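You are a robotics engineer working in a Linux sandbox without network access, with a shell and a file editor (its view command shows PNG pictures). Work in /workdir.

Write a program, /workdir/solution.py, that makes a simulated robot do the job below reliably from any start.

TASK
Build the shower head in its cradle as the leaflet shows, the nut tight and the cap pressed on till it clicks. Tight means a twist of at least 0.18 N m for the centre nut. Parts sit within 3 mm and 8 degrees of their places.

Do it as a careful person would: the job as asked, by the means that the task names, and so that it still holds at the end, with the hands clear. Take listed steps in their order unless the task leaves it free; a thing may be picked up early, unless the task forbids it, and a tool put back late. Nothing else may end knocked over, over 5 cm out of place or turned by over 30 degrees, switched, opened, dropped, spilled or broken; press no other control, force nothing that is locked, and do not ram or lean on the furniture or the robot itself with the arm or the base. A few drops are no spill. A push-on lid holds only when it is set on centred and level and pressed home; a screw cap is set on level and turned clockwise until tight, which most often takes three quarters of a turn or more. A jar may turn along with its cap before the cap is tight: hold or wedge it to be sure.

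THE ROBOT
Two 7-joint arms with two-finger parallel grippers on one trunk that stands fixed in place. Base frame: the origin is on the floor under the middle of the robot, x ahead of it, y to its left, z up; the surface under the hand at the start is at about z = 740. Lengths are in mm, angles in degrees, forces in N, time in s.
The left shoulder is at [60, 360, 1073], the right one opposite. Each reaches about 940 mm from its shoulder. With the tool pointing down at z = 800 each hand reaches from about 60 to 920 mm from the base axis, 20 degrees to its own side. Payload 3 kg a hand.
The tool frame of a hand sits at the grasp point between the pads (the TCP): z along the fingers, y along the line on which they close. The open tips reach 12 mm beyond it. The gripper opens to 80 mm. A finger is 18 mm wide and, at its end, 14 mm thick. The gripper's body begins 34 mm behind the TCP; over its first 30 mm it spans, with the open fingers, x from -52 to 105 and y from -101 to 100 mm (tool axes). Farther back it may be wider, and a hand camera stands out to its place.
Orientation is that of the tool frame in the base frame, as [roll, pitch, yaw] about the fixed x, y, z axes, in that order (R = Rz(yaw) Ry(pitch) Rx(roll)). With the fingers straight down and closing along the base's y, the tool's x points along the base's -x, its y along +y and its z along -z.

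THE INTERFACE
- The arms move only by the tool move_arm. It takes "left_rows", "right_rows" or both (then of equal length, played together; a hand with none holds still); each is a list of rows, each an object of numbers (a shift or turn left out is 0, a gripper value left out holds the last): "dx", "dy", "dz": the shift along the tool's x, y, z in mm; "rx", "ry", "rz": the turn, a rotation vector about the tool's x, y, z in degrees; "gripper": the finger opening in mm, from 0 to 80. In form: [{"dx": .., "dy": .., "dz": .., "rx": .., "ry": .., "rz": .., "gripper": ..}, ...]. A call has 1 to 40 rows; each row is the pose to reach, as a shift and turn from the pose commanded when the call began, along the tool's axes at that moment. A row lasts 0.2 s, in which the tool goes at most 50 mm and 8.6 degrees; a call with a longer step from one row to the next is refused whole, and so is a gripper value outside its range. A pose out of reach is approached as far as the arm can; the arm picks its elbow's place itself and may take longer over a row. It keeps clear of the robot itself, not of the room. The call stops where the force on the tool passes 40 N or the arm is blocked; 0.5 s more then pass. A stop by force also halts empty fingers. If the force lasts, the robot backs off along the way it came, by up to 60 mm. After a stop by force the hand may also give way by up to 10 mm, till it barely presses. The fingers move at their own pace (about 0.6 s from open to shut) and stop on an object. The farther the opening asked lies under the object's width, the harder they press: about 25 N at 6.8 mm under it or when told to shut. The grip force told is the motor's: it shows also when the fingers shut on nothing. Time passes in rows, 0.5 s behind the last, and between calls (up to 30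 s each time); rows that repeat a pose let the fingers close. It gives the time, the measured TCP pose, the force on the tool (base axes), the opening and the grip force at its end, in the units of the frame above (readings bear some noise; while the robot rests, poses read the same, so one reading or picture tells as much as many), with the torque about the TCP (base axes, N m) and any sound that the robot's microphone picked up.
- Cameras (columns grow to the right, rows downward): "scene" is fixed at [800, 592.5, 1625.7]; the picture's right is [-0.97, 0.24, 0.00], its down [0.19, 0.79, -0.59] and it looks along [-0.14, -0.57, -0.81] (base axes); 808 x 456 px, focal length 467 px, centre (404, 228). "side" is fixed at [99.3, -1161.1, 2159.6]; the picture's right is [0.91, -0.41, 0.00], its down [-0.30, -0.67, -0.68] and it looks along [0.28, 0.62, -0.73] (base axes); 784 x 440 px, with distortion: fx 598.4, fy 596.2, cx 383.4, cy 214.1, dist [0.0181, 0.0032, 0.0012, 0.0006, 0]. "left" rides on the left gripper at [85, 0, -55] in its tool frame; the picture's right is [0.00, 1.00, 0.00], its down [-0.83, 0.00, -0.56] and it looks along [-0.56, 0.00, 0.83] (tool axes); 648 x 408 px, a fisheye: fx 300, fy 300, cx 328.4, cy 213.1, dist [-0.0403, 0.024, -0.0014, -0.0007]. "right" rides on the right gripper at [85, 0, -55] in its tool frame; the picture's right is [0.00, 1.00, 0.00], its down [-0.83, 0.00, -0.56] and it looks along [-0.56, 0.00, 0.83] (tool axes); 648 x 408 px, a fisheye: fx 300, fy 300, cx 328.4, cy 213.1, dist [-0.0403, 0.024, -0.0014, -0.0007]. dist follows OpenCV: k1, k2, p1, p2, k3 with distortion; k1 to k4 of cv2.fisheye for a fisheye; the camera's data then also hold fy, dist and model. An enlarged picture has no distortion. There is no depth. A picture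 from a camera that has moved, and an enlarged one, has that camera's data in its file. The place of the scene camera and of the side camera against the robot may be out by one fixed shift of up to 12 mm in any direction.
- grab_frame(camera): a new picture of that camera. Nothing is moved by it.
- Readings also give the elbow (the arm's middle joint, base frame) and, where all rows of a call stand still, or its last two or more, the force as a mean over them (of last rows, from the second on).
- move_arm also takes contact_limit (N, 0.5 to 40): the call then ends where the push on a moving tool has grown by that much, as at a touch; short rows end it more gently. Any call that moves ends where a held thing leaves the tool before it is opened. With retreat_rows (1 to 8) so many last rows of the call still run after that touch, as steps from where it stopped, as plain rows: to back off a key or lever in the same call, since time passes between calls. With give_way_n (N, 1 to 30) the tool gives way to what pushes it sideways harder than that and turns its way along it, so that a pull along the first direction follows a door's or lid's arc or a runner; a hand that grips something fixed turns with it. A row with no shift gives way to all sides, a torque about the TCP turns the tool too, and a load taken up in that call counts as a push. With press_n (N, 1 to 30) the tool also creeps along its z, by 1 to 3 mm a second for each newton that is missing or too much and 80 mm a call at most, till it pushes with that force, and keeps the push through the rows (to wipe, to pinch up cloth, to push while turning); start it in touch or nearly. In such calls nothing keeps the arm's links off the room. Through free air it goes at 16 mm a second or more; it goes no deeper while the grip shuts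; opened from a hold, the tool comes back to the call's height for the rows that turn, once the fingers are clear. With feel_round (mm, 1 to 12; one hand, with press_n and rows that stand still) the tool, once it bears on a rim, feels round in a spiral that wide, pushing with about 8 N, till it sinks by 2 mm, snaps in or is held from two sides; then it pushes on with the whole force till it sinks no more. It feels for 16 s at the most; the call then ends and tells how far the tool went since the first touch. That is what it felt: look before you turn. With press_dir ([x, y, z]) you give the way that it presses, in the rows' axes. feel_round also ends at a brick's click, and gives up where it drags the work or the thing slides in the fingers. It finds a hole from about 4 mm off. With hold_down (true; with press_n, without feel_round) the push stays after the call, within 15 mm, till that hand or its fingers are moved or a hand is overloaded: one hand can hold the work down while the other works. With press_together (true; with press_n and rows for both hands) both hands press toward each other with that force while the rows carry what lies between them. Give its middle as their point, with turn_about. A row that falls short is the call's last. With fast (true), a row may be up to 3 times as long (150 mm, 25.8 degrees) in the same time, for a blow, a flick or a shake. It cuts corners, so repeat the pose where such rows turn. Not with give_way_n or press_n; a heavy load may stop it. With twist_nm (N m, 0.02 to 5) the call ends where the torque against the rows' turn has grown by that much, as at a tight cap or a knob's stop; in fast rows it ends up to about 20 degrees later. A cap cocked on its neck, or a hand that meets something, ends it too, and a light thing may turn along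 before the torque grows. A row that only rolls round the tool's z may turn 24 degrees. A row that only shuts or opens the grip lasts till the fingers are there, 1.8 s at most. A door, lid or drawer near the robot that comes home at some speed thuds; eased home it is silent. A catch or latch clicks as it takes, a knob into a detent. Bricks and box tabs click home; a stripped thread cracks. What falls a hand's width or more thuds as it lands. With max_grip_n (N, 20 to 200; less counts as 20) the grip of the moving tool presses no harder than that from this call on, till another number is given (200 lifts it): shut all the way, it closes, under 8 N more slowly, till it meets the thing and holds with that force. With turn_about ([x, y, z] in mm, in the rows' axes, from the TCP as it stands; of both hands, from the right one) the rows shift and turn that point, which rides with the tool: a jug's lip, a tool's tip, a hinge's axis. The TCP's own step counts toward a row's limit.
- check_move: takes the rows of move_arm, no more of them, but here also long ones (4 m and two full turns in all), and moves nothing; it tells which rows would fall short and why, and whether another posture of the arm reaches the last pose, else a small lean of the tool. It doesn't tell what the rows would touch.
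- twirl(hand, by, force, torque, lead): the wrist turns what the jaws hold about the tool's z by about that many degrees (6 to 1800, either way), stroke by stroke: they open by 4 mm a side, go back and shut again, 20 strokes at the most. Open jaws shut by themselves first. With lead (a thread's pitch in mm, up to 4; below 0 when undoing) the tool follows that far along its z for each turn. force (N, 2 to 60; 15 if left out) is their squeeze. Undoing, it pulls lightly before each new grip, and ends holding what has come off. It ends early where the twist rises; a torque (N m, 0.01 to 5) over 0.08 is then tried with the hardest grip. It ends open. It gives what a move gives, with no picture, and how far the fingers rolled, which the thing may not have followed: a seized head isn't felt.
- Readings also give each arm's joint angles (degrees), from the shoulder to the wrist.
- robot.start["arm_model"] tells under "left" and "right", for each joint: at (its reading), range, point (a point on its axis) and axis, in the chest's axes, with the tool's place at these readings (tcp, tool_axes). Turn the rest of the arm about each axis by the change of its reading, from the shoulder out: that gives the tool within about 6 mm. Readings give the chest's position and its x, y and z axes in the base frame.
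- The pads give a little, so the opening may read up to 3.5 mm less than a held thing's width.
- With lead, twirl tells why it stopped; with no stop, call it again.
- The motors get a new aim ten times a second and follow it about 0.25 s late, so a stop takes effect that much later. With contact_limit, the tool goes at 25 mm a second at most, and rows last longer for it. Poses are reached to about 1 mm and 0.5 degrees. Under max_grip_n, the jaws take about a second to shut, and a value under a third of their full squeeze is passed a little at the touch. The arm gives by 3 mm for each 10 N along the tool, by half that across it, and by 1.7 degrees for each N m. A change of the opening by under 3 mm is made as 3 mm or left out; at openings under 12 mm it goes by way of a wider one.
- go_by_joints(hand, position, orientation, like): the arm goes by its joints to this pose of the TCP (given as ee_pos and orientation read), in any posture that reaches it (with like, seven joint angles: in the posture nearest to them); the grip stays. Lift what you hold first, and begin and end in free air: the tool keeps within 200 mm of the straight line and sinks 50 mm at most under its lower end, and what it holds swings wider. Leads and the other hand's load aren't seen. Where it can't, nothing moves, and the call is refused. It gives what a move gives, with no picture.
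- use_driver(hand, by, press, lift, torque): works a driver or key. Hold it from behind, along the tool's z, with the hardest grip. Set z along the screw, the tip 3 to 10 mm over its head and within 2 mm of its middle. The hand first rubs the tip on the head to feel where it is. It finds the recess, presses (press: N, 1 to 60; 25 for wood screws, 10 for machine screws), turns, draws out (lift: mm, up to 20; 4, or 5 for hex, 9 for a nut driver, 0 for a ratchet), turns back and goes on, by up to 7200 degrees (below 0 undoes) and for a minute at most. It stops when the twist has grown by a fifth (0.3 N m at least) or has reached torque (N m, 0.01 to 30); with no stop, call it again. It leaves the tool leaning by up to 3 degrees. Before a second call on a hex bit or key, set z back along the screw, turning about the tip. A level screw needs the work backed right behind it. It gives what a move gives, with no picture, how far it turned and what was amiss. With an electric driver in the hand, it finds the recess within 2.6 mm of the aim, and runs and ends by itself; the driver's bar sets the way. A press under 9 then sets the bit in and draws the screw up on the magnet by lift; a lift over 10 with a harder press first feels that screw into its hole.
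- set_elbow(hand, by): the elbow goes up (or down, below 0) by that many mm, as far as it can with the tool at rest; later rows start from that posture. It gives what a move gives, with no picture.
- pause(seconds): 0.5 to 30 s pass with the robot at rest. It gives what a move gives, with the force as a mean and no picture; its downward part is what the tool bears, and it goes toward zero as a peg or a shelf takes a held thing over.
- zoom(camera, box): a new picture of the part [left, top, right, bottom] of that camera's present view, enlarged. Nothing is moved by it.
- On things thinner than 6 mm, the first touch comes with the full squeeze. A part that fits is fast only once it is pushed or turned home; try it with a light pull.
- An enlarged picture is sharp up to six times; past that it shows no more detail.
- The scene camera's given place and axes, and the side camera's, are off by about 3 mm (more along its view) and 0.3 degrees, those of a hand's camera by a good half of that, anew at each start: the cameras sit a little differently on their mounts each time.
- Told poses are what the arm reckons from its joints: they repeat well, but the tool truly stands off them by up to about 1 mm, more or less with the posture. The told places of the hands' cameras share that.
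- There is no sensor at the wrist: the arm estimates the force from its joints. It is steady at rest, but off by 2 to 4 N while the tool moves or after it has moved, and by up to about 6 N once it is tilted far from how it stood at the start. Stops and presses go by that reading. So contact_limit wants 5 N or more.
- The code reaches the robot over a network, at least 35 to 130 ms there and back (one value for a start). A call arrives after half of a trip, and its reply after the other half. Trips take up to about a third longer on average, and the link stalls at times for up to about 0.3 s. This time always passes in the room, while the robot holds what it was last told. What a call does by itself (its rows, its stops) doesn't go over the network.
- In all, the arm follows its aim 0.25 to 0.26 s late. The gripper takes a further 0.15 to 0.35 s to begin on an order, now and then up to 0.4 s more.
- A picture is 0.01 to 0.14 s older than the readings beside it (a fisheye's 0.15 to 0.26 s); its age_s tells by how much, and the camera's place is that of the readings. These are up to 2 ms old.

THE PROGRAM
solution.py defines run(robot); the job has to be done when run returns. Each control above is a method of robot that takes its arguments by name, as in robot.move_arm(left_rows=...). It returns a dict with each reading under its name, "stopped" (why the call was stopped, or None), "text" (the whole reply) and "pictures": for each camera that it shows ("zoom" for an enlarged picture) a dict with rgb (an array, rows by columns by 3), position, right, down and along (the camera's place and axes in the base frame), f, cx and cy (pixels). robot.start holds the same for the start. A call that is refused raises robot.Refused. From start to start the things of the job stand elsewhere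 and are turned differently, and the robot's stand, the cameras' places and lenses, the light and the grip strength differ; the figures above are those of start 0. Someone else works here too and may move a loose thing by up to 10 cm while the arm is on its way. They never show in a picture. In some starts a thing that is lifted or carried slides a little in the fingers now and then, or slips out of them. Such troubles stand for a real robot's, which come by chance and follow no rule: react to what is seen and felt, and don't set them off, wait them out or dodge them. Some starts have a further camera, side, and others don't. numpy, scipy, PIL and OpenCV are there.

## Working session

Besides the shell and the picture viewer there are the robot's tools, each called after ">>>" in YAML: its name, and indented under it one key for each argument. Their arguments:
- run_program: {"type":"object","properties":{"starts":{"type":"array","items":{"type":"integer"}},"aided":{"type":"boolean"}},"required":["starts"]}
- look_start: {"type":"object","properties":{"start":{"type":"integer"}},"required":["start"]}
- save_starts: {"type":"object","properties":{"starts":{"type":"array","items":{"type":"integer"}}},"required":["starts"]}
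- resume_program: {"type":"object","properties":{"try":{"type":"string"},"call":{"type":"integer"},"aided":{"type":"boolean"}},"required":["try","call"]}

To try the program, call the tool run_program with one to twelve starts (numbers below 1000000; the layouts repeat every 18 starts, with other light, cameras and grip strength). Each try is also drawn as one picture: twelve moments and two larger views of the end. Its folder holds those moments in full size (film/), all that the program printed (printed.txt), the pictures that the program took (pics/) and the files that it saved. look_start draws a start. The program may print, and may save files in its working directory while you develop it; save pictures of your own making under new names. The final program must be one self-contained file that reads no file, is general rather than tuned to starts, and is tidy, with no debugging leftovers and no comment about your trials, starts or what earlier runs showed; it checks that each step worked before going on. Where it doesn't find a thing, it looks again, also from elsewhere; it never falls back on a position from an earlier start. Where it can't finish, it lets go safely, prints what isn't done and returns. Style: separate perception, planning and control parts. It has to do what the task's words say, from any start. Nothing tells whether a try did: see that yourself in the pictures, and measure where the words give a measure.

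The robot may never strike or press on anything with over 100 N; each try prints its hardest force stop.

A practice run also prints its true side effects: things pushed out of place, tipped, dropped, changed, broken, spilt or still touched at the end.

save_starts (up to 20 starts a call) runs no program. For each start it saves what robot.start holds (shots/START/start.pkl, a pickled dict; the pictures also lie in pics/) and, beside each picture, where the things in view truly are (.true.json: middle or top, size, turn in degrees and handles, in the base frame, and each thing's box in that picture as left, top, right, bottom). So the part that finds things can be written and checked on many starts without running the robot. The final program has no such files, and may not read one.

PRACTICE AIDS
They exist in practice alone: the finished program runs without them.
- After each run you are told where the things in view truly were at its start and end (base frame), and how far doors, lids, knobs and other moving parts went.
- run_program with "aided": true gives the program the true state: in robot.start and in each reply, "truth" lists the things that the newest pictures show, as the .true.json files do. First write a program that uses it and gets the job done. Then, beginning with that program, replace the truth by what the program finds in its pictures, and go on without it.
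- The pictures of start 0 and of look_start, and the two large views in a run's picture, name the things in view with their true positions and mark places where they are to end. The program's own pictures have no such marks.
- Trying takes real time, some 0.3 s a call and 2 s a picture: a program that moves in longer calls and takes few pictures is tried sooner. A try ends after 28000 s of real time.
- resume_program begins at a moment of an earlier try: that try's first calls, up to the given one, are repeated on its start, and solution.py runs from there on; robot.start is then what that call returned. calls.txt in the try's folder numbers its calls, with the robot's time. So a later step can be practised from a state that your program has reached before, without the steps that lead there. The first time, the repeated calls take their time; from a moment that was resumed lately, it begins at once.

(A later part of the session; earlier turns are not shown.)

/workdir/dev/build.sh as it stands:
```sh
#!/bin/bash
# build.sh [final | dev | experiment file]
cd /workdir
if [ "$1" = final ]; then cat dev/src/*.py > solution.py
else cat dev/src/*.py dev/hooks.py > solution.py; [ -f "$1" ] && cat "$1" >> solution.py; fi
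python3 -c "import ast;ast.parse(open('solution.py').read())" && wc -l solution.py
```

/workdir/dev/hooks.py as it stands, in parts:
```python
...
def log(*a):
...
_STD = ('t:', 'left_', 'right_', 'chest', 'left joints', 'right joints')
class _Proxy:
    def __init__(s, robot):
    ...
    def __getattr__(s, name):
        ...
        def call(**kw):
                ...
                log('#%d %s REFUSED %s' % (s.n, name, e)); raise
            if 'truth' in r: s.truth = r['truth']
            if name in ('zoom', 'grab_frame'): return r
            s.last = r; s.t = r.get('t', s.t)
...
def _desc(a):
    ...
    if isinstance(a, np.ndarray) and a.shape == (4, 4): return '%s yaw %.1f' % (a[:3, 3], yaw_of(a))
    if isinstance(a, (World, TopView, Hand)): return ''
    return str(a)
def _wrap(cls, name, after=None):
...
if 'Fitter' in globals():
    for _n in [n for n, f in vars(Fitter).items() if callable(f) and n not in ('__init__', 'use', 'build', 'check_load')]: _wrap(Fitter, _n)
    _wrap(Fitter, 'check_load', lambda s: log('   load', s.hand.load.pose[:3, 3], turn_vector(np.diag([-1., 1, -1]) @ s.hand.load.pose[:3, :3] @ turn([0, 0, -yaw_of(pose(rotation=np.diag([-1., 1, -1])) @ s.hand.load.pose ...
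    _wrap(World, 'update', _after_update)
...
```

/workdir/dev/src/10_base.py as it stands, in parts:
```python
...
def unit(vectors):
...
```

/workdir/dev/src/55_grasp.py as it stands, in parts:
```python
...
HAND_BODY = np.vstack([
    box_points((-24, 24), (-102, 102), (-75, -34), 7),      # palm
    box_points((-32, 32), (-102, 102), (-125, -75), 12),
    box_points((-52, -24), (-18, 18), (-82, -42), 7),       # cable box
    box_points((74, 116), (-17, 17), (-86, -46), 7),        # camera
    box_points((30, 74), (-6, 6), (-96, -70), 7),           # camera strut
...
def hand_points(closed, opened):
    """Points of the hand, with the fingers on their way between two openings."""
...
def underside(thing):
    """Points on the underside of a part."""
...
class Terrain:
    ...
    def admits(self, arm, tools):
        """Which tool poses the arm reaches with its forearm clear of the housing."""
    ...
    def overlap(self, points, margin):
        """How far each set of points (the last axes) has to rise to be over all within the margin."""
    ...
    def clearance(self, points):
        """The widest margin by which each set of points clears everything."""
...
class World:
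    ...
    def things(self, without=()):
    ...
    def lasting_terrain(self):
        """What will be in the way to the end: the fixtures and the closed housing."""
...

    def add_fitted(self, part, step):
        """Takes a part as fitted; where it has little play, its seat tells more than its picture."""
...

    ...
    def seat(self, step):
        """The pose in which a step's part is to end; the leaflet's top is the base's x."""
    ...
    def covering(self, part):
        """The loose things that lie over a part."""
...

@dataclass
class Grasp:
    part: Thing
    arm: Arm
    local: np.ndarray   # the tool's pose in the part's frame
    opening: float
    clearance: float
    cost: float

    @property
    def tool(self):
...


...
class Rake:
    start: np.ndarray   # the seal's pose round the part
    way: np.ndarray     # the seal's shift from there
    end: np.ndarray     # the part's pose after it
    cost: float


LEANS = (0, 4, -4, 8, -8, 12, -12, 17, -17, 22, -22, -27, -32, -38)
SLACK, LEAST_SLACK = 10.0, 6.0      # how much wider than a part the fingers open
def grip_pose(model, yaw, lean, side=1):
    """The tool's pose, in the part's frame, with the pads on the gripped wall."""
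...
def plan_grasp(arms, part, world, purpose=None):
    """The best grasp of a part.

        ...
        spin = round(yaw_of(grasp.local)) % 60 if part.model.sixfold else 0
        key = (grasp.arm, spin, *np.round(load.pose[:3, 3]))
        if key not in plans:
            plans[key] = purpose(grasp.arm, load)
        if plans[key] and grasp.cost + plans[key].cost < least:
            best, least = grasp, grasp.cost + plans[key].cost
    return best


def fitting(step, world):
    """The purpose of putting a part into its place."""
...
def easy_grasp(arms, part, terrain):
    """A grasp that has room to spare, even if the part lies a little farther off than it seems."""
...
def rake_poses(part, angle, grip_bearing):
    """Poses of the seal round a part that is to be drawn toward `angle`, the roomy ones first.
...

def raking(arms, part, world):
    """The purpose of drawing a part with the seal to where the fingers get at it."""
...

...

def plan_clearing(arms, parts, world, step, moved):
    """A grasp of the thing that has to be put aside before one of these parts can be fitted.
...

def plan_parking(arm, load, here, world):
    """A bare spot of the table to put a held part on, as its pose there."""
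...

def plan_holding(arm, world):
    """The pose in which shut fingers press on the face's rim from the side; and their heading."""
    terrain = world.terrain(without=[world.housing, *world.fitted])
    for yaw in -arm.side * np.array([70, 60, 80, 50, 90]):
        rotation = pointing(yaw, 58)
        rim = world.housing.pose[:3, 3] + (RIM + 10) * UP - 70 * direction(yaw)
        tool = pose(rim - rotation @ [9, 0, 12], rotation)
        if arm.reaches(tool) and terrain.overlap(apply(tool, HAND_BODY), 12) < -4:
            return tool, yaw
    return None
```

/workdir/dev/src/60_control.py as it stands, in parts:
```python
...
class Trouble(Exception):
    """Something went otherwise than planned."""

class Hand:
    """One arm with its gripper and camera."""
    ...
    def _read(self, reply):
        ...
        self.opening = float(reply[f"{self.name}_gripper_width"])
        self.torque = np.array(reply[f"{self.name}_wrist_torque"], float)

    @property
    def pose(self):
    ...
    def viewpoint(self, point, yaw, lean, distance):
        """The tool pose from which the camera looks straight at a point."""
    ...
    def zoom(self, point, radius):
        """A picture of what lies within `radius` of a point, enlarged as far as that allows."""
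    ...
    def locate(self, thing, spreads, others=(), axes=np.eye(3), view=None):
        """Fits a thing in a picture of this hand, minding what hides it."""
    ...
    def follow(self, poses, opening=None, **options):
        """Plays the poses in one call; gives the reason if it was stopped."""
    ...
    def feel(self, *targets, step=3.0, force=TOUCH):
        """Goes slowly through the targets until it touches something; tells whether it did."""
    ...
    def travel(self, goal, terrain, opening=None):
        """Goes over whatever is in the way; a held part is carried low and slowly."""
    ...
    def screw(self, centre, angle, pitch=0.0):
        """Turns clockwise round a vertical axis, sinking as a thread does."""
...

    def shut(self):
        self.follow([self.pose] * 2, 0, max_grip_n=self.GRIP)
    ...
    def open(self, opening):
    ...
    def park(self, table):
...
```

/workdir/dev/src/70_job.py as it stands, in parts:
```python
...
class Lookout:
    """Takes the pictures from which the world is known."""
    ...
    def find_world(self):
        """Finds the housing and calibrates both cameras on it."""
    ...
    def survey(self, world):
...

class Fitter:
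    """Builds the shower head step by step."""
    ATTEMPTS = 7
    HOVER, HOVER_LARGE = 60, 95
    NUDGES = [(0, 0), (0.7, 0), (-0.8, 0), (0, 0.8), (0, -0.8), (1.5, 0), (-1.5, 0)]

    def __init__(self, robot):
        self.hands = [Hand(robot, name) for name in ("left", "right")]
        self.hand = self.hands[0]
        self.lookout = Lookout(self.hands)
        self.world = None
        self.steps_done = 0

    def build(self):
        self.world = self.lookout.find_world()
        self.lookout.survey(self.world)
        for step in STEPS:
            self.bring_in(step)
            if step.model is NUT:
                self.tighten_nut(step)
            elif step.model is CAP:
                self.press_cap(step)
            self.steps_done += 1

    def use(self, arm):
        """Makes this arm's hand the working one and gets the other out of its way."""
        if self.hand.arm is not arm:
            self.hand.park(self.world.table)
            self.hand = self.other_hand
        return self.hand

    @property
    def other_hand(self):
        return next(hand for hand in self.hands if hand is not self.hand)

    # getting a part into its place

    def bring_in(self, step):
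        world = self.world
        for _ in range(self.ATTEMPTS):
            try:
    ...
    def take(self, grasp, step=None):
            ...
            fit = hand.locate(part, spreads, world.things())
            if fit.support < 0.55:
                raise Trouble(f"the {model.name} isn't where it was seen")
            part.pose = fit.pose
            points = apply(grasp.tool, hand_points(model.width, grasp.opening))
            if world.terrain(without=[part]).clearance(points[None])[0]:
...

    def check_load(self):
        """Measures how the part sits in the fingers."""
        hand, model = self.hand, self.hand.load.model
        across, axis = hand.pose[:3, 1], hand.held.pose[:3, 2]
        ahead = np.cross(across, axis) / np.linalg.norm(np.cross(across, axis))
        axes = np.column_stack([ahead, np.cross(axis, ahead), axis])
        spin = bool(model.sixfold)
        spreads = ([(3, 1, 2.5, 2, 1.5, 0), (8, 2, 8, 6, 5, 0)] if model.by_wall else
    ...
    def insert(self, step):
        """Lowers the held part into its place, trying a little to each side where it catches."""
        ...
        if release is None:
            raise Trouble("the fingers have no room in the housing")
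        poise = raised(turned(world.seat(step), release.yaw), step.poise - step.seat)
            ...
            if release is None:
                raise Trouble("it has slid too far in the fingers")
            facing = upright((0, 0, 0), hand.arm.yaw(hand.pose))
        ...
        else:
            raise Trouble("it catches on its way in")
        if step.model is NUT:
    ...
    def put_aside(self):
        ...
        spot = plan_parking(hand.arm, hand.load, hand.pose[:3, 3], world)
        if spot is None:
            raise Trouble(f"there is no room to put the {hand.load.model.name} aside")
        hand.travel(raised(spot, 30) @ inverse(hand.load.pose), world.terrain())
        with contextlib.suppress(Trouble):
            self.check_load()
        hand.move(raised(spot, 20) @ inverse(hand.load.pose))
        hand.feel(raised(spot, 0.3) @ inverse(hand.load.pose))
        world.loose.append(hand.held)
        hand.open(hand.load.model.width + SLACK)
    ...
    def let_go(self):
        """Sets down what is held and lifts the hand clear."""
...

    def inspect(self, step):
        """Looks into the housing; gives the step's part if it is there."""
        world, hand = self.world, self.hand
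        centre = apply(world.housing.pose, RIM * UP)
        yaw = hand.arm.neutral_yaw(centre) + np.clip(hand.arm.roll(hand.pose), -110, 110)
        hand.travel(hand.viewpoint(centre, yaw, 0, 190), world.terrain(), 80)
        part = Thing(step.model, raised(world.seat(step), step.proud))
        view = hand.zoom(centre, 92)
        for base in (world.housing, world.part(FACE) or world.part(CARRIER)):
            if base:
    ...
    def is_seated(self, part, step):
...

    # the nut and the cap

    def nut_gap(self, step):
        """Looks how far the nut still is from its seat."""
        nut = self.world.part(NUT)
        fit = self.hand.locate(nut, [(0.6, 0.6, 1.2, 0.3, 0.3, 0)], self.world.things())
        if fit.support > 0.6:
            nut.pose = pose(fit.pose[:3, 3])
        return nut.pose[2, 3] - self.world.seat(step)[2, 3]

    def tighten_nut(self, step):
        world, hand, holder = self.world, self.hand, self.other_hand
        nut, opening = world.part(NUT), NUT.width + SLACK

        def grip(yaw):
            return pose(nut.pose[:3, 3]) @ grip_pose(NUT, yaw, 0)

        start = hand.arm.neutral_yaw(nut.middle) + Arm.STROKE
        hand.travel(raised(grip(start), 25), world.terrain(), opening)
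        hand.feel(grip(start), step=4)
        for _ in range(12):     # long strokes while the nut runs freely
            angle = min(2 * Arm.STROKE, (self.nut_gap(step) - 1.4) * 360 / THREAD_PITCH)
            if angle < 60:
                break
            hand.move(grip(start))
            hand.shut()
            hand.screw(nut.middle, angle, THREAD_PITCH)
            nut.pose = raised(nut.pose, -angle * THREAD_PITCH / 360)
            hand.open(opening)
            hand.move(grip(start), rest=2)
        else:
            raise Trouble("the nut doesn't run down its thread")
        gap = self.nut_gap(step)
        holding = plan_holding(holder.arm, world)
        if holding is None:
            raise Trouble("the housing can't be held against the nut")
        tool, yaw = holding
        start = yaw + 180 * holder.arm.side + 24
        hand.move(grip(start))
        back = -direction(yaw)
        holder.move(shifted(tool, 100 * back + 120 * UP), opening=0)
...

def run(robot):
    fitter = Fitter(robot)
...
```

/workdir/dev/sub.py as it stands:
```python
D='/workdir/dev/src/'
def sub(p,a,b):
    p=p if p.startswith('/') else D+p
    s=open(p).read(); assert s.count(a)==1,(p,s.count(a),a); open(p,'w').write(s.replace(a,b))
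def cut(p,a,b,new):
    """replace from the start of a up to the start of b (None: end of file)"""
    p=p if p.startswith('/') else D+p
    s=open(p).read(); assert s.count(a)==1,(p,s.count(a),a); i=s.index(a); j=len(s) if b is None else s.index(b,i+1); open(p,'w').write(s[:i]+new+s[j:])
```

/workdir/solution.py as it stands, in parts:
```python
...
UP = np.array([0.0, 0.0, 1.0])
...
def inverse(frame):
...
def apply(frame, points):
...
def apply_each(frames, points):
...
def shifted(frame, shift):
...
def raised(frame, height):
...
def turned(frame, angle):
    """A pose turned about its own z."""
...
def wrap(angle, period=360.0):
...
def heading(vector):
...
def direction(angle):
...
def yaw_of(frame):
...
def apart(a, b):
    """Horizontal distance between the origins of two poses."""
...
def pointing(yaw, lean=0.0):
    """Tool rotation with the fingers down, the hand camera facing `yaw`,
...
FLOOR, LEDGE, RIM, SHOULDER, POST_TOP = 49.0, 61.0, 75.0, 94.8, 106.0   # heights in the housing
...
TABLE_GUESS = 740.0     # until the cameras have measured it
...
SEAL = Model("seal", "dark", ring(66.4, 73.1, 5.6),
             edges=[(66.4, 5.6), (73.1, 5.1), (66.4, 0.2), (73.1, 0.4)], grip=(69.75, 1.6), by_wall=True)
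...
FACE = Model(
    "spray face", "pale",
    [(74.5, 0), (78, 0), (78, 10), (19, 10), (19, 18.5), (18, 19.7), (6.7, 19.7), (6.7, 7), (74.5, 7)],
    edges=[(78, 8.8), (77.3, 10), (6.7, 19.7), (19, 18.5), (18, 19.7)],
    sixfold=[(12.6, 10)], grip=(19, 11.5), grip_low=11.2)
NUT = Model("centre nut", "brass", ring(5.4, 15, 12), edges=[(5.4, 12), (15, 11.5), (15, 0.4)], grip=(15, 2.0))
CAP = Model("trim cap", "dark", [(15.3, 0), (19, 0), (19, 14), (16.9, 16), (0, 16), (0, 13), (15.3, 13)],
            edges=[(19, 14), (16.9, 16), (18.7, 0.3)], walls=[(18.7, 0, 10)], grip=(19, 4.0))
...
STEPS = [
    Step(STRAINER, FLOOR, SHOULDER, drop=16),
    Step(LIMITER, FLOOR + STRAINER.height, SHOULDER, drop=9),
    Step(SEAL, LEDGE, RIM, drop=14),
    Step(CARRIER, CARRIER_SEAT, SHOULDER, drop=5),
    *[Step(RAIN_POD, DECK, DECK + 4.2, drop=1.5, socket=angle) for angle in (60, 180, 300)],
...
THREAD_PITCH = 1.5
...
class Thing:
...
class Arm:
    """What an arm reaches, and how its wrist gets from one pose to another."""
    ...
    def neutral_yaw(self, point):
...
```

```bash
cd /workdir; cat > /tmp/e.py <<'E'
from sub import *
# ---- planning
sub('55_grasp.py','''    clearance: float
    cost: float
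''','''    clearance: float
    cost: float
    plan: object = None  # what is then done with the part
''')
sub('55_grasp.py','''    start: np.ndarray   # the seal's pose round the part
    way: np.ndarray     # the seal's shift from there
    end: np.ndarray     # the part's pose after it
''','''    tool: np.ndarray    # the tool's pose with the seal round the part
    way: np.ndarray     # its shift from there
''')
sub('55_grasp.py','''        key = (grasp.arm, spin, *np.round(load.pose[:3, 3]))
        if key not in plans:
            plans[key] = purpose(grasp.arm, load)
        if plans[key] and grasp.cost + plans[key].cost < least:
            best, least = grasp, grasp.cost + plans[key].cost
''','''        key = (grasp.arm, spin, *np.round(load.pose[:3, 2:], 2).ravel())
        if key not in plans:
            plans[key] = purpose(grasp.arm, load)
        grasp.plan = plans[key]
        if grasp.plan and grasp.cost + grasp.plan.cost < least:
            best, least = grasp, grasp.cost + grasp.plan.cost
''')
cut('55_grasp.py','def raking','def plan_clearing','''def raking(arms, part, world, ignored):
    """The purpose of drawing a part with the seal to where the fingers get at it."""
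    terrain, lasting = world.terrain(without=[part, *ignored]), world.lasting_terrain()

    @functools.cache
    def cost_of(angle, length):
        end = Thing(part.model, shifted(part.pose, length * direction(angle)))
        grasp = easy_grasp(arms, end, lasting)
        crowding = 60 / max(terrain.clearance(underside(end) + UP), 1)
        return grasp.cost + crowding - 0.05 * length if grasp else np.inf

    def purpose(arm, load):
        grip = inverse(load.pose)
        points = np.vstack([hand_points(SEAL.width, SEAL.width), underside(load)])
        rakes = []
        for angle in range(0, 360, 15):
            tools = rake_poses(part, angle, heading(grip[:3, 3])) @ grip
            for length in range(0, 140, 8):
                way = length * direction(angle)
                tools = tools[terrain.admits(arm, shifted(tools, way))]
                tools = tools[terrain.overlap(apply_each(shifted(tools, way), points), 4) < -0.8]
                if not len(tools) or terrain.overlap(underside(part) + way + UP, 2) > 0:
                    break
                if length > 30 and length % 16 == 0:
                    rakes.append(Rake(tools[0], way, cost_of(angle, length - 10)))
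        return min((rake for rake in rakes if rake.cost < np.inf), key=lambda rake: rake.cost, default=None)
    return purpose


def plan_gathering(arms, world):
    """The next move toward having all small parts where the fingers get at them; None if there is none.

    It is a grasp of the seal, its purpose and the part to draw out, or a grasp of a thing in the way.
    """
    seal = next((thing for thing in world.loose if thing.model is SEAL), None)
    lasting = world.lasting_terrain()
    stuck = [part for part in world.loose if seal and not part.model.large and not easy_grasp(arms, part, lasting)]
    for part in stuck:
        purpose = raking(arms, part, world, [seal])
        grasp = plan_grasp(arms, seal, world, purpose)
        if grasp:
            return (plan_clearing(arms, [seal], world), None, None) if world.covering(seal) else (grasp, purpose, part)
    for part in stuck:
        grasp = plan_grasp(arms, seal, world, raking(arms, part, world, world.loose))
        if grasp:
            middle = shifted(grasp.plan.tool @ inverse(grasp.local), grasp.plan.way / 2)
            grasp = first_grasp(arms, [thing for thing in world.nearest(middle, 130) if thing is not seal], world)
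            if grasp:
                return grasp, None, None
    return None


def first_grasp(arms, things, world):
    """A grasp of the first of these things that lies free."""
    grasps = (plan_grasp(arms, thing, world) for thing in things if not world.covering(thing))
    return next(filter(None, grasps), None)


''')
cut('55_grasp.py','def plan_clearing','def plan_parking','''def plan_clearing(arms, parts, world, moved=()):
    """A grasp of the thing that has to be put aside before one of these parts can be fitted.

    With no part in sight, that is a large one which may hide it and isn't yet among the `moved`.
    """
    suspects = [thing for part in parts for thing in world.covering(part) or [part, *world.nearest(part.pose, 110)]]
    if not parts:
        suspects = sorted((thing for thing in world.loose if thing.model.large and thing.model not in moved),
                          key=lambda thing: (thing.model is SEAL, -thing.middle[2]))
    return first_grasp(arms, suspects, world)


''')
sub('55_grasp.py','''    def add_fitted(self''','''    def nearest(self, place, reach):
        """The loose things that come within reach of a pose, the nearest first."""
        gaps = {thing: apart(thing.pose, place) - thing.model.radius for thing in self.loose}
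        return sorted((thing for thing in gaps if gaps[thing] < reach), key=gaps.get)

    def add_fitted(self''')
# ---- control
sub('60_control.py','''        self.torque = np.array(reply[f"{self.name}_wrist_torque"], float)
''','''        self.squeeze = float(reply[f"{self.name}_grasp_force"])
        self.force = np.array(reply[f"{self.name}_wrist_force"], float)
        self.torque = np.array(reply[f"{self.name}_wrist_torque"], float)
''')
sub('60_control.py','''class Hand:''','''class DeadEnd(Trouble):
    """A trouble that another attempt won't mend."""


class Hand:''')
sub('60_control.py','''    def shut(self):''','''    def bear_down(self, force):
        """Presses on what lies just below, and keeps pressing; tells whether it does."""
        idle = self.force[2]
        self.feel(raised(self.pose, -12), step=0.8)
        stopped = self.follow([self.pose] * 10, press_n=force, hold_down=True,
                              press_dir=np.round(self.pose[:3, :3].T @ -UP, 3).tolist())
        return not stopped and self.force[2] - idle > 0.6 * force

    def shut(self):''')
E
PYTHONPATH=dev python3 /tmp/e.py; python3 - <<'E'
import sys; sys.path.insert(0,'/workdir/dev')
from sub import *
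cut('70_job.py','class Fitter:','    def check_load','''class Fitter:
    """Builds the shower head step by step."""
    ATTEMPTS = 6
    HOVER, HOVER_LARGE = 60, 95
    NUDGES = [(0, 0), (0.7, 0), (-0.8, 0), (0, 0.8), (0, -0.8), (1.5, 0), (-1.5, 0)]

    def __init__(self, robot):
        self.hands = [Hand(robot, name) for name in ("left", "right")]
        self.arms = [hand.arm for hand in self.hands]
        self.hand = self.hands[0]
        self.lookout = Lookout(self.hands)
        self.world = None
        self.source = None      # where the held part was taken from
        self.steps_done = 0

    def build(self):
        self.world = self.lookout.find_world()
        self.lookout.survey(self.world)
        for step in STEPS:
            self.bring_in(step)
            if step.model is NUT:
                self.persist(self.run_nut_down, self.tighten_nut, self.turn_back)
            elif step.model is CAP:
                self.persist(self.press_cap)
            self.steps_done += 1

    def persist(self, *actions):
        """Does these actions, each with a fresh start after a trouble."""
        for action in actions:
            for attempts_left in (2, 1, 0):
                try:
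                    action()
                    break
                except Trouble as trouble:
                    if not attempts_left:
                        raise
                    print(f"Trying again: {trouble}.")
                    self.clear_hands()

    def use(self, arm):
        """Makes this arm's hand the working one and gets the other out of its way."""
        if self.hand.arm is not arm:
            self.hand.park(self.world.table)
            self.hand = self.other_hand
        return self.hand

    @property
    def other_hand(self):
        return next(hand for hand in self.hands if hand is not self.hand)

    # getting a part into its place

    def bring_in(self, step):
        world = self.world
        for _ in range(self.ATTEMPTS):
            try:
                self.gather()
                self.take(self.choose(step), fitting(step, world))
                self.insert(step)
            except DeadEnd:
                raise
            except Trouble as trouble:
                print(f"Trying again: {trouble}.")
                self.let_go()
            part = self.inspect(step)
            if part and self.is_seated(part, step):
                world.add_fitted(part, step)
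                return
            self.lookout.survey(world)
            if part:
                print(f"Trying again: the {step.model.name} lies in the housing, but not in its place.")
                world.loose.append(part)
        raise DeadEnd(f"the {step.model.name} could not be put in")

    def gather(self):
        """As long as the seal is loose, it draws out the parts that lie where no grasp gets at them."""
        for _ in range(5):
            move = plan_gathering(self.arms, self.world)
            if move is None:
                return
            grasp, purpose, part = move
            grasp = self.take(grasp, purpose)
            if part:
                self.rake(part, grasp)
            self.put_aside()
            self.lookout.survey(self.world)

    def rake(self, part, grasp):
        """Lowers the held seal round a part and draws it along the table."""
        world, hand, rake = self.world, self.hand, grasp.plan
        ring = rake.tool @ inverse(grasp.local)
        hand.travel(raised(rake.tool, POST_TOP), world.terrain())
        self.check_load()
        fit = hand.locate(part, [(2, 2, 0.7, 0.2, 0.2, 0)], [*world.things(), hand.held])
        if fit.support > 0.55:
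            ring = shifted(ring, (fit.pose - part.pose)[:3, 3] * [1, 1, 0])
        start = ring @ inverse(hand.load.pose)
        hand.move(raised(start, 90), rest=2)
        if hand.feel(start, step=5) and hand.pose[2, 3] > start[2, 3] + 4:
            raise Trouble(f"the seal met something on its way round the {part.model.name}")
        hand.feel(shifted(start, rake.way), step=4)
        part.pose = shifted(part.pose, rake.way - 10 * unit(rake.way))
        above = raised(shifted(hand.pose, -5 * unit(rake.way)), 25)
        hand.move(raised(above, -24), above, step=5, rest=0)

    def choose(self, step):
        """A grasp for the step's part; what hides it or is in the way is put aside first."""
        world, moved, looks = self.world, [], 0
        while looks < 4 and len(moved) < 5:
            parts = [thing for thing in world.loose if thing.model is step.model]
            parts = list(filter(world.is_in_housing, parts)) or parts
            purpose = fitting(step, world)
            grasps = [plan_grasp(self.arms, part, world, purpose) for part in parts if not world.covering(part)]
            if any(grasps):
                return min(filter(None, grasps), key=lambda grasp: grasp.cost)
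            grasp = plan_clearing(self.arms, parts, world, moved) if parts or looks else None
            if grasp:
                moved.append(grasp.part.model)
                self.take(grasp)
                self.put_aside()
            else:
                looks += 1
            self.lookout.survey(world)
        raise DeadEnd(f"the {step.model.name} is nowhere to be {'reached' if parts else 'seen'}")

    def take(self, grasp, purpose=None):
        """Picks a part up, after a close look from above; gives the grasp that was used."""
        world, part, model = self.world, grasp.part, grasp.part.model
        spreads = ([(3, 3, 3, 2, 2, 3), (7, 7, 5, 4, 4, 5)] if model.large else
                   [(2, 2, 0.7, 0.2, 0.2, 0), (6, 6, 0.7, 0.2, 0.2, 0)])
        for _ in range(3):
            hand = self.use(grasp.arm)
            hand.travel(raised(grasp.tool, self.HOVER_LARGE if model.large else self.HOVER),
                        world.terrain(), grasp.opening)
            fit = hand.locate(part, spreads, world.things())
            if fit.support < 0.55:
                raise Trouble(f"the {model.name} isn't where it was seen")
            part.pose = fit.pose
            if world.terrain(without=[part]).clearance(apply(grasp.tool, hand_points(model.width, grasp.opening))):
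                break
            grasp = plan_grasp(self.arms, part, world, purpose)
            if grasp is None:
                raise Trouble(f"the fingers have no room round the {model.name}")
        else:
            raise Trouble(f"there is no clear way to the {model.name}")
        hand.move(raised(grasp.tool, 28), step=20)
        if hand.feel(raised(grasp.tool, 25), grasp.tool, step=4) and hand.pose[2, 3] > grasp.tool[2, 3] + 2:
            raise Trouble(f"the fingers met something over the {model.name}")
        load = Thing(model, inverse(hand.pose) @ part.pose)
        hand.shut()
        if not -3.6 < hand.opening - model.width < 1.5:
            raise Trouble(f"the fingers didn't close on the {model.name}")
        hand.load, self.source = load, part.pose
        world.loose.remove(part)
        hand.move(raised(hand.pose, 15), step=5, rest=0)
        return grasp

''')
sub('70_job.py','''        if spot is None:
            raise Trouble(f"there is no room to put the {hand.load.model.name} aside")
''','''        if spot is None:
            spot = self.source
''')
sub('70_job.py','''        with contextlib.suppress(Trouble):
            self.check_load()
        hand.move(raised(spot, 20)''','''        self.measure_load()
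        hand.move(raised(spot, 20)''')
sub('70_job.py','''    def check_load(self):
        """Measures how the part sits in the fingers."""
''','''    def check_load(self):
        if not self.measure_load():
            raise Trouble(f"the {self.hand.load.model.name} sits askew in the fingers")

    def measure_load(self):
        """Looks how the part sits in the fingers; tells whether it was found there."""
''')
sub('70_job.py','''        if fit.support < 0.55:
            raise Trouble(f"the {model.name} sits askew in the fingers")
        hand.load.pose = inverse(hand.pose) @ fit.pose
''','''        if fit.support > 0.55:
            hand.load.pose = inverse(hand.pose) @ fit.pose
        return fit.support > 0.55
''')
sub('70_job.py','''        with contextlib.suppress(Trouble):
            hand.move(raised(hand.pose, max(0, self.world.table + 160''','''        with contextlib.suppress(Trouble):
            if hand.load or hand.opening > 3 and hand.squeeze > 8:
                hand.open(min(hand.opening + 8, 80))
        with contextlib.suppress(Trouble):
            hand.move(raised(hand.pose, max(0, self.world.table + 160''')
sub('70_job.py','''"the fingers have no room in the housing"''','''f"there is no room for the fingers to put the {step.model.name} in"''')
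sub('70_job.py','''"it has slid too far in the fingers"''','''f"the {step.model.name} has slid too far in the fingers"''')
sub('70_job.py','''"it catches on its way in"''','''f"the {step.model.name} catches on its way in"''')
cut('70_job.py','    # the nut and the cap','def run(robot)','''    # the nut and the cap

    def nut_gap(self):
        """Looks how far the nut still is from its seat."""
        nut = self.world.part(NUT)
        fit = self.hand.locate(nut, [(0.6, 0.6, 1.2, 0.3, 0.3, 0), (1, 1, 3, 0.3, 0.3, 0)], self.world.things())
        if fit.support < 0.6:
            raise Trouble("the nut doesn't show on its thread")
        nut.pose = pose(fit.pose[:3, 3])
        return nut.pose[2, 3] - self.world.table - SHOULDER

    def surround(self, part, yaw):
        """Brings the open fingers round a part of the assembly."""
        hand, opening = self.hand, part.model.width + SLACK
        grip = pose(part.pose[:3, 3]) @ grip_pose(part.model, yaw, 0)
        if apart(hand.pose, grip) < 5 and abs(hand.pose[2, 3] - grip[2, 3]) < 5:
            hand.move(grip, rest=2)
            return
        hand.travel(raised(grip, 25), self.world.terrain(), opening)
        if hand.feel(grip, step=4) and hand.pose[2, 3] > grip[2, 3] + 2:
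            raise Trouble(f"the fingers met something over the {part.model.name}")

    def run_nut_down(self):
        """Long strokes while the nut runs freely."""
        hand, nut = self.hand, self.world.part(NUT)
        for _ in range(12):
            self.surround(nut, hand.arm.neutral_yaw(nut.middle) + Arm.STROKE)
            angle = min(2 * Arm.STROKE, (self.nut_gap() - 1.4) * 360 / THREAD_PITCH)
            if angle < 60:
                return
            hand.shut()
            hand.screw(nut.middle, angle, THREAD_PITCH)
            hand.open(NUT.width + SLACK)
            nut.pose = raised(nut.pose, -angle * THREAD_PITCH / 360)
        raise Trouble("the nut doesn't run down its thread")

    def tighten_nut(self):
        """Short strokes, with the other hand holding the work, until the fingers slip over the nut's corners."""
        world, hand, holder = self.world, self.hand, self.other_hand
        nut, holding = world.part(NUT), plan_holding(holder.arm, world)
        if holding is None:
            raise Trouble("the housing can't be held against the nut")
        start = holding.yaw + 180 * holder.arm.side + 24
        self.surround(nut, start)
        gap = self.nut_gap()
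        holder.move(*holding.approach, opening=0)
        holder.move(holding.tool, step=10, rest=2)
        if not holder.bear_down(self.HOLDING_FORCE):
            raise Trouble("the other hand doesn't hold the housing")
        slips = 0
        for stroke in range(1, 25):
            slips = slips + 1 if self.short_stroke(nut) else 0
            if slips == 3:
                break
            nut.pose[2, 3] = world.table + SHOULDER + max(gap - stroke * 48 * THREAD_PITCH / 360, 0)
            self.surround(nut, start)
        holder.move(raised(holder.pose, 12), step=6, rest=0)
        holder.move(*holding.approach[::-1])
        holder.park(world.table)
        hand.move(raised(hand.pose, 25), step=8, rest=2)
        if slips < 3 or self.nut_gap() > 1.5:
            raise Trouble("the nut doesn't come tight")

    def short_stroke(self, nut):
        """Turns the nut by 48 degrees; tells whether its corners pushed the fingers apart instead."""
        hand, openings = self.hand, []
        hand.shut()
        for _ in range(6):
            hand.screw(nut.middle, 8)
            openings.append(hand.opening)
        hand.open(NUT.width + SLACK)
        return np.ptp(openings) > 0.35

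    def turn_back(self):
        """Turns the head back in its cradle, by the face's hub, where it has turned along with the nut."""
        world, hand = self.world, self.hand
        face = world.part(FACE)
        for _ in range(4):
            view = self.look_down()
            fits = [hand.locate(Thing(FACE, turned(face.pose, angle)), [(1, 1, 0.5, 0.1, 0.1, 5)],
                                [world.part(NUT)], view=view) for angle in (0, -15, -30, -45)]
            angle = wrap(yaw_of(face.pose) - yaw_of(max(fits, key=lambda fit: fit.support).pose) - 20, 60) + 20
            if abs(angle) < 2.5:
                return
            self.surround(face, hand.arm.neutral_yaw(face.middle) - angle / 2)
            hand.shut()
            hand.screw(face.middle, -angle)
            hand.open(FACE.width + SLACK)
            hand.move(raised(hand.pose, 25), step=8, rest=0)
        print("The head stays turned in its cradle.")

    def press_cap(self):
        world, hand = self.world, self.hand
        cap = world.part(CAP)
        rotation = pointing(hand.arm.neutral_yaw(cap.middle) + np.clip(hand.arm.roll(hand.pose), -110, 110))
        for force in (32, 38):
            top = pose(apply(cap.pose, (CAP.height + 12) * UP), rotation)
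            hand.travel(raised(top, 12), world.terrain(), 0)
            hand.feel(raised(top, -18), step=2, force=force)
            clicked = "snap" in hand.reply["text"] or "click" in hand.reply["text"]
            hand.move(raised(top, 25), step=10, rest=0)
            if clicked:
                return
        raise Trouble("the cap didn't click")

    def clear_hands(self):
        if self.world:
            self.let_go()
        for hand in (self.hand, self.other_hand):
            with contextlib.suppress(Trouble):
                hand.park(self.world.table if self.world else TABLE_GUESS)


''')
sub('70_job.py','''    HOVER, HOVER_LARGE = 60, 95
''','''    HOVER, HOVER_LARGE = 60, 95
    HOLDING_FORCE = 18
''')
sub('70_job.py','''    def inspect(self, step):
        """Looks into the housing; gives the step's part if it is there."""
        world, hand = self.world, self.hand
        centre = apply(world.housing.pose, RIM * UP)
        yaw = hand.arm.neutral_yaw(centre) + np.clip(hand.arm.roll(hand.pose), -110, 110)
        hand.travel(hand.viewpoint(centre, yaw, 0, 190), world.terrain(), 80)
        part = Thing(step.model, raised(world.seat(step), step.proud))
        view = hand.zoom(centre, 92)
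''','''    def look_down(self):
        """A close picture of the whole housing."""
        hand, centre = self.hand, apply(self.world.housing.pose, RIM * UP)
        yaw = hand.arm.neutral_yaw(centre) + np.clip(hand.arm.roll(hand.pose), -110, 110)
        hand.travel(hand.viewpoint(centre, yaw, 0, 190), self.world.terrain(), 80)
        return hand.zoom(centre, 92)

    def inspect(self, step):
        """Looks into the housing; gives the step's part if it is there."""
        world, hand = self.world, self.hand
        part = Thing(step.model, raised(world.seat(step), step.proud))
        view = self.look_down()
''')
cut('55_grasp.py','def plan_holding',None,'''def plan_holding(arm, world):
    """How shut fingers get from the side to just over the face's rim; None if they don't."""
    terrain = world.terrain(without=[world.housing, *world.fitted])
    for yaw in -arm.side * np.array([70, 60, 80, 50, 90]):
        rotation, back = pointing(yaw, 58), -direction(yaw)
        rim = world.housing.pose[:3, 3] + (RIM + 15) * UP + 70 * back
        tool = pose(rim - rotation @ [9, 0, 12], rotation)
        if arm.reaches(tool) and terrain.overlap(apply(tool, HAND_BODY), 12) < -9:
            return Holding(yaw, [shifted(tool, 100 * back + 115 * UP), shifted(tool, 40 * back + 8 * UP)], tool)
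    return None
''')
sub('55_grasp.py','''LEANS = (0''','''@dataclass
class Holding:
    yaw: float          # the way the fingers point
    approach: list
    tool: np.ndarray


LEANS = (0''')
sub('/workdir/dev/hooks.py',"'use', 'build', 'check_load')]","'use', 'build', 'check_load', 'measure_load', 'persist', 'look_down')]")
sub('/workdir/dev/hooks.py',"_wrap(Fitter, 'check_load',","_wrap(Fitter, 'measure_load',")
sub('/workdir/dev/hooks.py',"    if isinstance(a, (World, TopView, Hand)): return ''","    if isinstance(a, (World, TopView, Hand)) or callable(a): return ''")
E
dev/build.sh dev; python3 -m pyflakes solution.py 2>/dev/null | head; python3 -c "import solution"
```

```text
1932 solution.py
```

```bash
cd /workdir; python3 - <<'E'
import sys; sys.path.insert(0,'/workdir/dev')
from sub import *
sub('70_job.py','''            self.surround(face, hand.arm.neutral_yaw(face.middle) - angle / 2)
''','''            between_pods = yaw_of(face.pose) - angle
            neutral = hand.arm.neutral_yaw(face.middle)
            self.surround(face, neutral + wrap(between_pods - neutral, 60))
''')
sub('/workdir/dev/hooks.py',"""            if 'truth' in r: s.truth = r['truth']
""","""            if 'truth' in r: s.truth = r['truth']; _truth(s)
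""")
sub('/workdir/dev/hooks.py',"""class _Proxy:""","""_SEEN = {}
def _truth(s):
    T = s.truth
    if isinstance(T, dict): T = [t for v in T.values() for t in (v['things'] if isinstance(v, dict) and 'things' in v else v if isinstance(v, list) else [])]
    for t in T:
        if not isinstance(t, dict) or 'centre' not in t: continue
        key = (t['name'], *t['centre'], t.get('yaw'), t.get('tilt'))
        if key not in _SEEN:
            _SEEN[key] = 1; log('   TRUE #%d %s %s yaw %s tilt %s' % (s.n, t['name'], t['centre'], t.get('yaw'), t.get('tilt')))
class _Proxy:""")
E
dev/build.sh dev; python3 -c "import solution"; grep -n "truth" dev/ehead.py dev/e2.py 2>/dev/null | head -5
```

```text
1943 solution.py
dev/ehead.py:27:    log('   TRUTH',[(t['name'],t['centre'],t['foot_top_z'],t['tilt'],t['yaw']) for t in robot.truth if t['name'] in name])
dev/e2.py:27:    log('   TRUTH',[(t['name'],t['centre'],t['foot_top_z'],t['tilt'],t['yaw']) for t in robot.truth if t['name'] in name])
dev/e2.py:37:    things=[Thing(NAMES[t['name']],upright([*t['centre'][:2],740 if 'housing' in t['name'] else t['foot_top_z'][0]],t['yaw']+90)) for t in robot.start['truth']]
dev/e2.py:70:        if h.opening<2: log('LOST'); tr(robot,h,('rubber seal',)); t=[t for t in robot.truth if NAMES.get(t['name']) is m][0]; th.pose=upright([*t['centre'][:2],t['foot_top_z'][0]]); continue
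```

>>> run_program:
  starts: [1,10,12,15]
  aided: true

```text
start 1: the program ran to its end; ended at 1341 s after 742 calls; force stops 0; side effects: none; picture: runs/020_start1/film.png
truly, at the start (base frame, mm): white strainer middle [513.0, 79.0, 744.0], turned -133.0 degrees; flow limiter middle [862.0, 55.0, 744.0], turned 107.0 degrees; rubber seal middle [585.0, 195.0, 753.0], turned -90.0 degrees; pod carrier middle [749.0, 291.0, 759.0], turned -90.0 degrees; rain pod middle [631.0, -188.0, 750.0], turned 95.0 degrees; mist pod middle [557.0, -328.0, 750.0], turned -21.0 degrees; rain pod middle [558.0, -446.0, 750.0], turned -66.0 degrees; mist pod middle [484.0, -216.0, 750.0], turned -108.0 degrees; rain pod middle [784.0, 8.0, 750.0], turned -40.0 degrees; mist pod middle [521.0, -97.0, 750.0], turned -112.0 degrees; pulse turbine middle [889.0, -362.0, 745.0], turned -94.0 degrees; spray face middle [761.0, -263.0, 758.0], turned 97.0 degrees; trim cap middle [573.0, 379.0, 748.0], turned -136.0 degrees; shower housing middle [650.0, 0.0, 796.0], turned -90.0 degrees
truly, at the end (base frame, mm): white strainer middle [650.0, -1.0, 793.0], turned -139.0 degrees; flow limiter middle [650.0, -1.0, 802.0], turned -158.0 degrees; rubber seal middle [650.0, -2.0, 804.0], turned -119.0 degrees; pod carrier middle [650.0, -1.0, 814.0], turned -92.0 degrees; rain pod middle [604.0, 0.0, 821.0], turned 115.0 degrees; mist pod middle [696.0, -3.0, 821.0], turned -3.0 degrees; rain pod middle [674.0, 37.0, 821.0], turned -26.0 degrees; mist pod middle [629.0, 39.0, 821.0], turned -107.0 degrees; rain pod middle [671.0, -42.0, 821.0], turned 31.0 degrees; mist pod middle [626.0, -41.0, 821.0], turned -121.0 degrees; pulse turbine middle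 [650.0, -1.0, 816.0], turned -55.0 degrees; spray face middle [650.0, -1.0, 825.0], turned 87.0 degrees; centre nut middle [650.0, -1.0, 841.0], turned -29.0 degrees; trim cap middle [650.0, -1.0, 843.0], turned -172.0 degrees
Trying again: the seal slipped out of the left hand.
Trying again: the fingers met something over the seal.
The shower head is built.

start 10: the program ran to its end; ended at 992 s after 558 calls; force stops 0; side effects: none; picture: runs/020_start10/film.png
truly, at the start (base frame, mm): white strainer middle [641.0, 101.0, 744.0], turned -19.0 degrees; flow limiter middle [867.0, -30.0, 744.0], turned -170.0 degrees; rubber seal middle [585.0, 95.0, 753.0], turned -90.0 degrees; pod carrier middle [754.0, 147.0, 756.0], turned 92.0 degrees; rain pod middle [730.0, -469.0, 750.0], turned 142.0 degrees; mist pod middle [807.0, -459.0, 750.0], turned -131.0 degrees; rain pod middle [377.0, -339.0, 750.0], turned 171.0 degrees; mist pod middle [336.0, -258.0, 750.0], turned -59.0 degrees; rain pod middle [490.0, -15.0, 750.0], turned -88.0 degrees; mist pod middle [893.0, -469.0, 750.0], turned 14.0 degrees; pulse turbine middle [924.0, -332.0, 745.0], turned -107.0 degrees; spray face middle [782.0, -331.0, 757.0], turned -97.0 degrees; centre nut middle [639.0, 318.0, 746.0], turned -43.0 degrees; trim cap middle [607.0, 239.0, 748.0], turned 121.0 degrees; shower housing middle [650.0, -100.0, 796.0], turned -90.0 degrees
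truly, at the end (base frame, mm): white strainer middle [650.0, -101.0, 793.0], turned -13.0 degrees; flow limiter middle [651.0, -100.0, 802.0], turned -164.0 degrees; rubber seal middle [651.0, -101.0, 804.0], turned -145.0 degrees; pod carrier middle [651.0, -100.0, 814.0], turned 88.0 degrees; rain pod middle [605.0, -99.0, 821.0], turned 173.0 degrees; mist pod middle [630.0, -60.0, 821.0], turned -104.0 degrees; rain pod middle [675.0, -61.0, 821.0], turned -169.0 degrees; mist pod middle [696.0, -103.0, 821.0], turned -59.0 degrees; rain pod middle [672.0, -141.0, 821.0], turned -127.0 degrees; mist pod middle [626.0, -139.0, 821.0], turned 59.0 degrees; pulse turbine middle [651.0, -100.0, 816.0], turned 149.0 degrees; spray face middle [651.0, -100.0, 825.0], turned -92.0 degrees; centre nut middle [650.0, -101.0, 841.0], turned 35.0 degrees; trim cap middle [651.0, -100.0, 844.0], turned 99.0 degrees
The shower head is built.

start 12: the program ran to its end; ended at 1157 s after 635 calls; force stops 1, the hardest at 40 N; side effects: none; picture: runs/020_start12/film.png
truly, at the start (base frame, mm): white strainer middle [567.0, 55.0, 744.0], turned -84.0 degrees; flow limiter middle [634.0, 43.0, 744.0], turned 117.0 degrees; rubber seal middle [685.0, 195.0, 753.0], turned -90.0 degrees; pod carrier middle [865.0, 195.0, 757.0], turned -90.0 degrees; rain pod middle [880.0, -48.0, 750.0], turned 8.0 degrees; mist pod middle [578.0, -408.0, 750.0], turned 105.0 degrees; rain pod middle [662.0, -157.0, 750.0], turned 143.0 degrees; mist pod middle [725.0, -401.0, 750.0], turned -136.0 degrees; rain pod middle [633.0, -100.0, 750.0], turned 177.0 degrees; mist pod middle [482.0, -63.0, 750.0], turned 156.0 degrees; pulse turbine middle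 [746.0, -262.0, 745.0], turned -97.0 degrees; spray face middle [912.0, -304.0, 755.0], turned 20.0 degrees; centre nut middle [838.0, 430.0, 746.0], turned -2.0 degrees; trim cap middle [569.0, 394.0, 748.0], turned 126.0 degrees; shower housing middle [750.0, 0.0, 796.0], turned -90.0 degrees
truly, at the end (base frame, mm): white strainer middle [750.0, -1.0, 793.0], turned -78.0 degrees; flow limiter middle [751.0, -1.0, 802.0], turned -131.0 degrees; pod carrier middle [750.0, -1.0, 814.0], turned -88.0 degrees; rain pod middle [774.0, -40.0, 821.0], turned 82.0 degrees; mist pod middle [796.0, 0.0, 821.0], turned 126.0 degrees; rain pod middle [772.0, 39.0, 821.0], turned 153.0 degrees; mist pod middle [726.0, 37.0, 821.0], turned -110.0 degrees; rain pod middle [704.0, -2.0, 821.0], turned 177.0 degrees; mist pod middle [728.0, -41.0, 821.0], turned 146.0 degrees; pulse turbine middle [751.0, -1.0, 816.0], turned -90.0 degrees; spray face middle [751.0, -1.0, 825.0], turned 92.0 degrees; centre nut middle [751.0, -1.0, 841.0], turned 86.0 degrees; trim cap middle [751.0, -1.0, 844.0], turned 94.0 degrees
Trying again: the cap didn't click.
Trying again: the cap didn't click.
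Stopped: the cap didn't click. Not done: trim cap.

start 15: the program ran to its end; ended at 1079 s after 662 calls; force stops 0; side effects: none; picture: runs/020_start15/film.png
truly, at the start (base frame, mm): white strainer middle [845.0, -405.0, 744.0], turned -15.0 degrees; flow limiter middle [491.0, -6.0, 744.0], turned 3.0 degrees; rubber seal middle [635.0, 95.0, 753.0], turned -90.0 degrees; pod carrier middle [536.0, 328.0, 747.0], turned -115.0 degrees; rain pod middle [564.0, -138.0, 750.0], turned -162.0 degrees; mist pod middle [825.0, -127.0, 750.0], turned -37.0 degrees; rain pod middle [556.0, -397.0, 750.0], turned -103.0 degrees; mist pod middle [444.0, -260.0, 750.0], turned -36.0 degrees; rain pod middle [674.0, -261.0, 750.0], turned -120.0 degrees; mist pod middle [647.0, -375.0, 750.0], turned 62.0 degrees; pulse turbine middle [700.0, -447.0, 745.0], turned 4.0 degrees; spray face middle [845.0, -485.0, 754.0], turned 124.0 degrees; centre nut middle [820.0, -38.0, 746.0], turned 30.0 degrees; trim cap middle [818.0, 280.0, 748.0], turned 164.0 degrees
truly, at the end (base frame, mm): white strainer middle [700.0, -100.0, 793.0], turned 10.0 degrees; flow limiter middle [700.0, -100.0, 802.0], turned -14.0 degrees; rubber seal middle [700.0, -99.0, 804.0], turned -109.0 degrees; pod carrier middle [700.0, -101.0, 814.0], turned -150.0 degrees; rain pod middle [723.0, -141.0, 821.0], turned -148.0 degrees; mist pod middle [677.0, -141.0, 821.0], turned -38.0 degrees; rain pod middle [723.0, -61.0, 821.0], turned -78.0 degrees; mist pod middle [677.0, -60.0, 821.0], turned -28.0 degrees; rain pod middle [654.0, -101.0, 821.0], turned -106.0 degrees; mist pod middle [746.0, -100.0, 821.0], turned 79.0 degrees; pulse turbine middle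 [700.0, -101.0, 816.0], turned 27.0 degrees; spray face middle [699.0, -100.0, 825.0], turned 150.0 degrees; centre nut middle [820.0, -38.0, 746.0], turned 30.0 degrees; trim cap middle [818.0, 280.0, 748.0], turned 164.0 degrees
Trying again: the seal slipped out of the right hand.
Trying again: the seal slipped out of the right hand.
Trying again: the rain pod isn't where it was seen.
Trying again: the mist pod slipped out of the right hand.
Stopped: the centre nut is nowhere to be reached. Not done: centre nut, trim cap.
```

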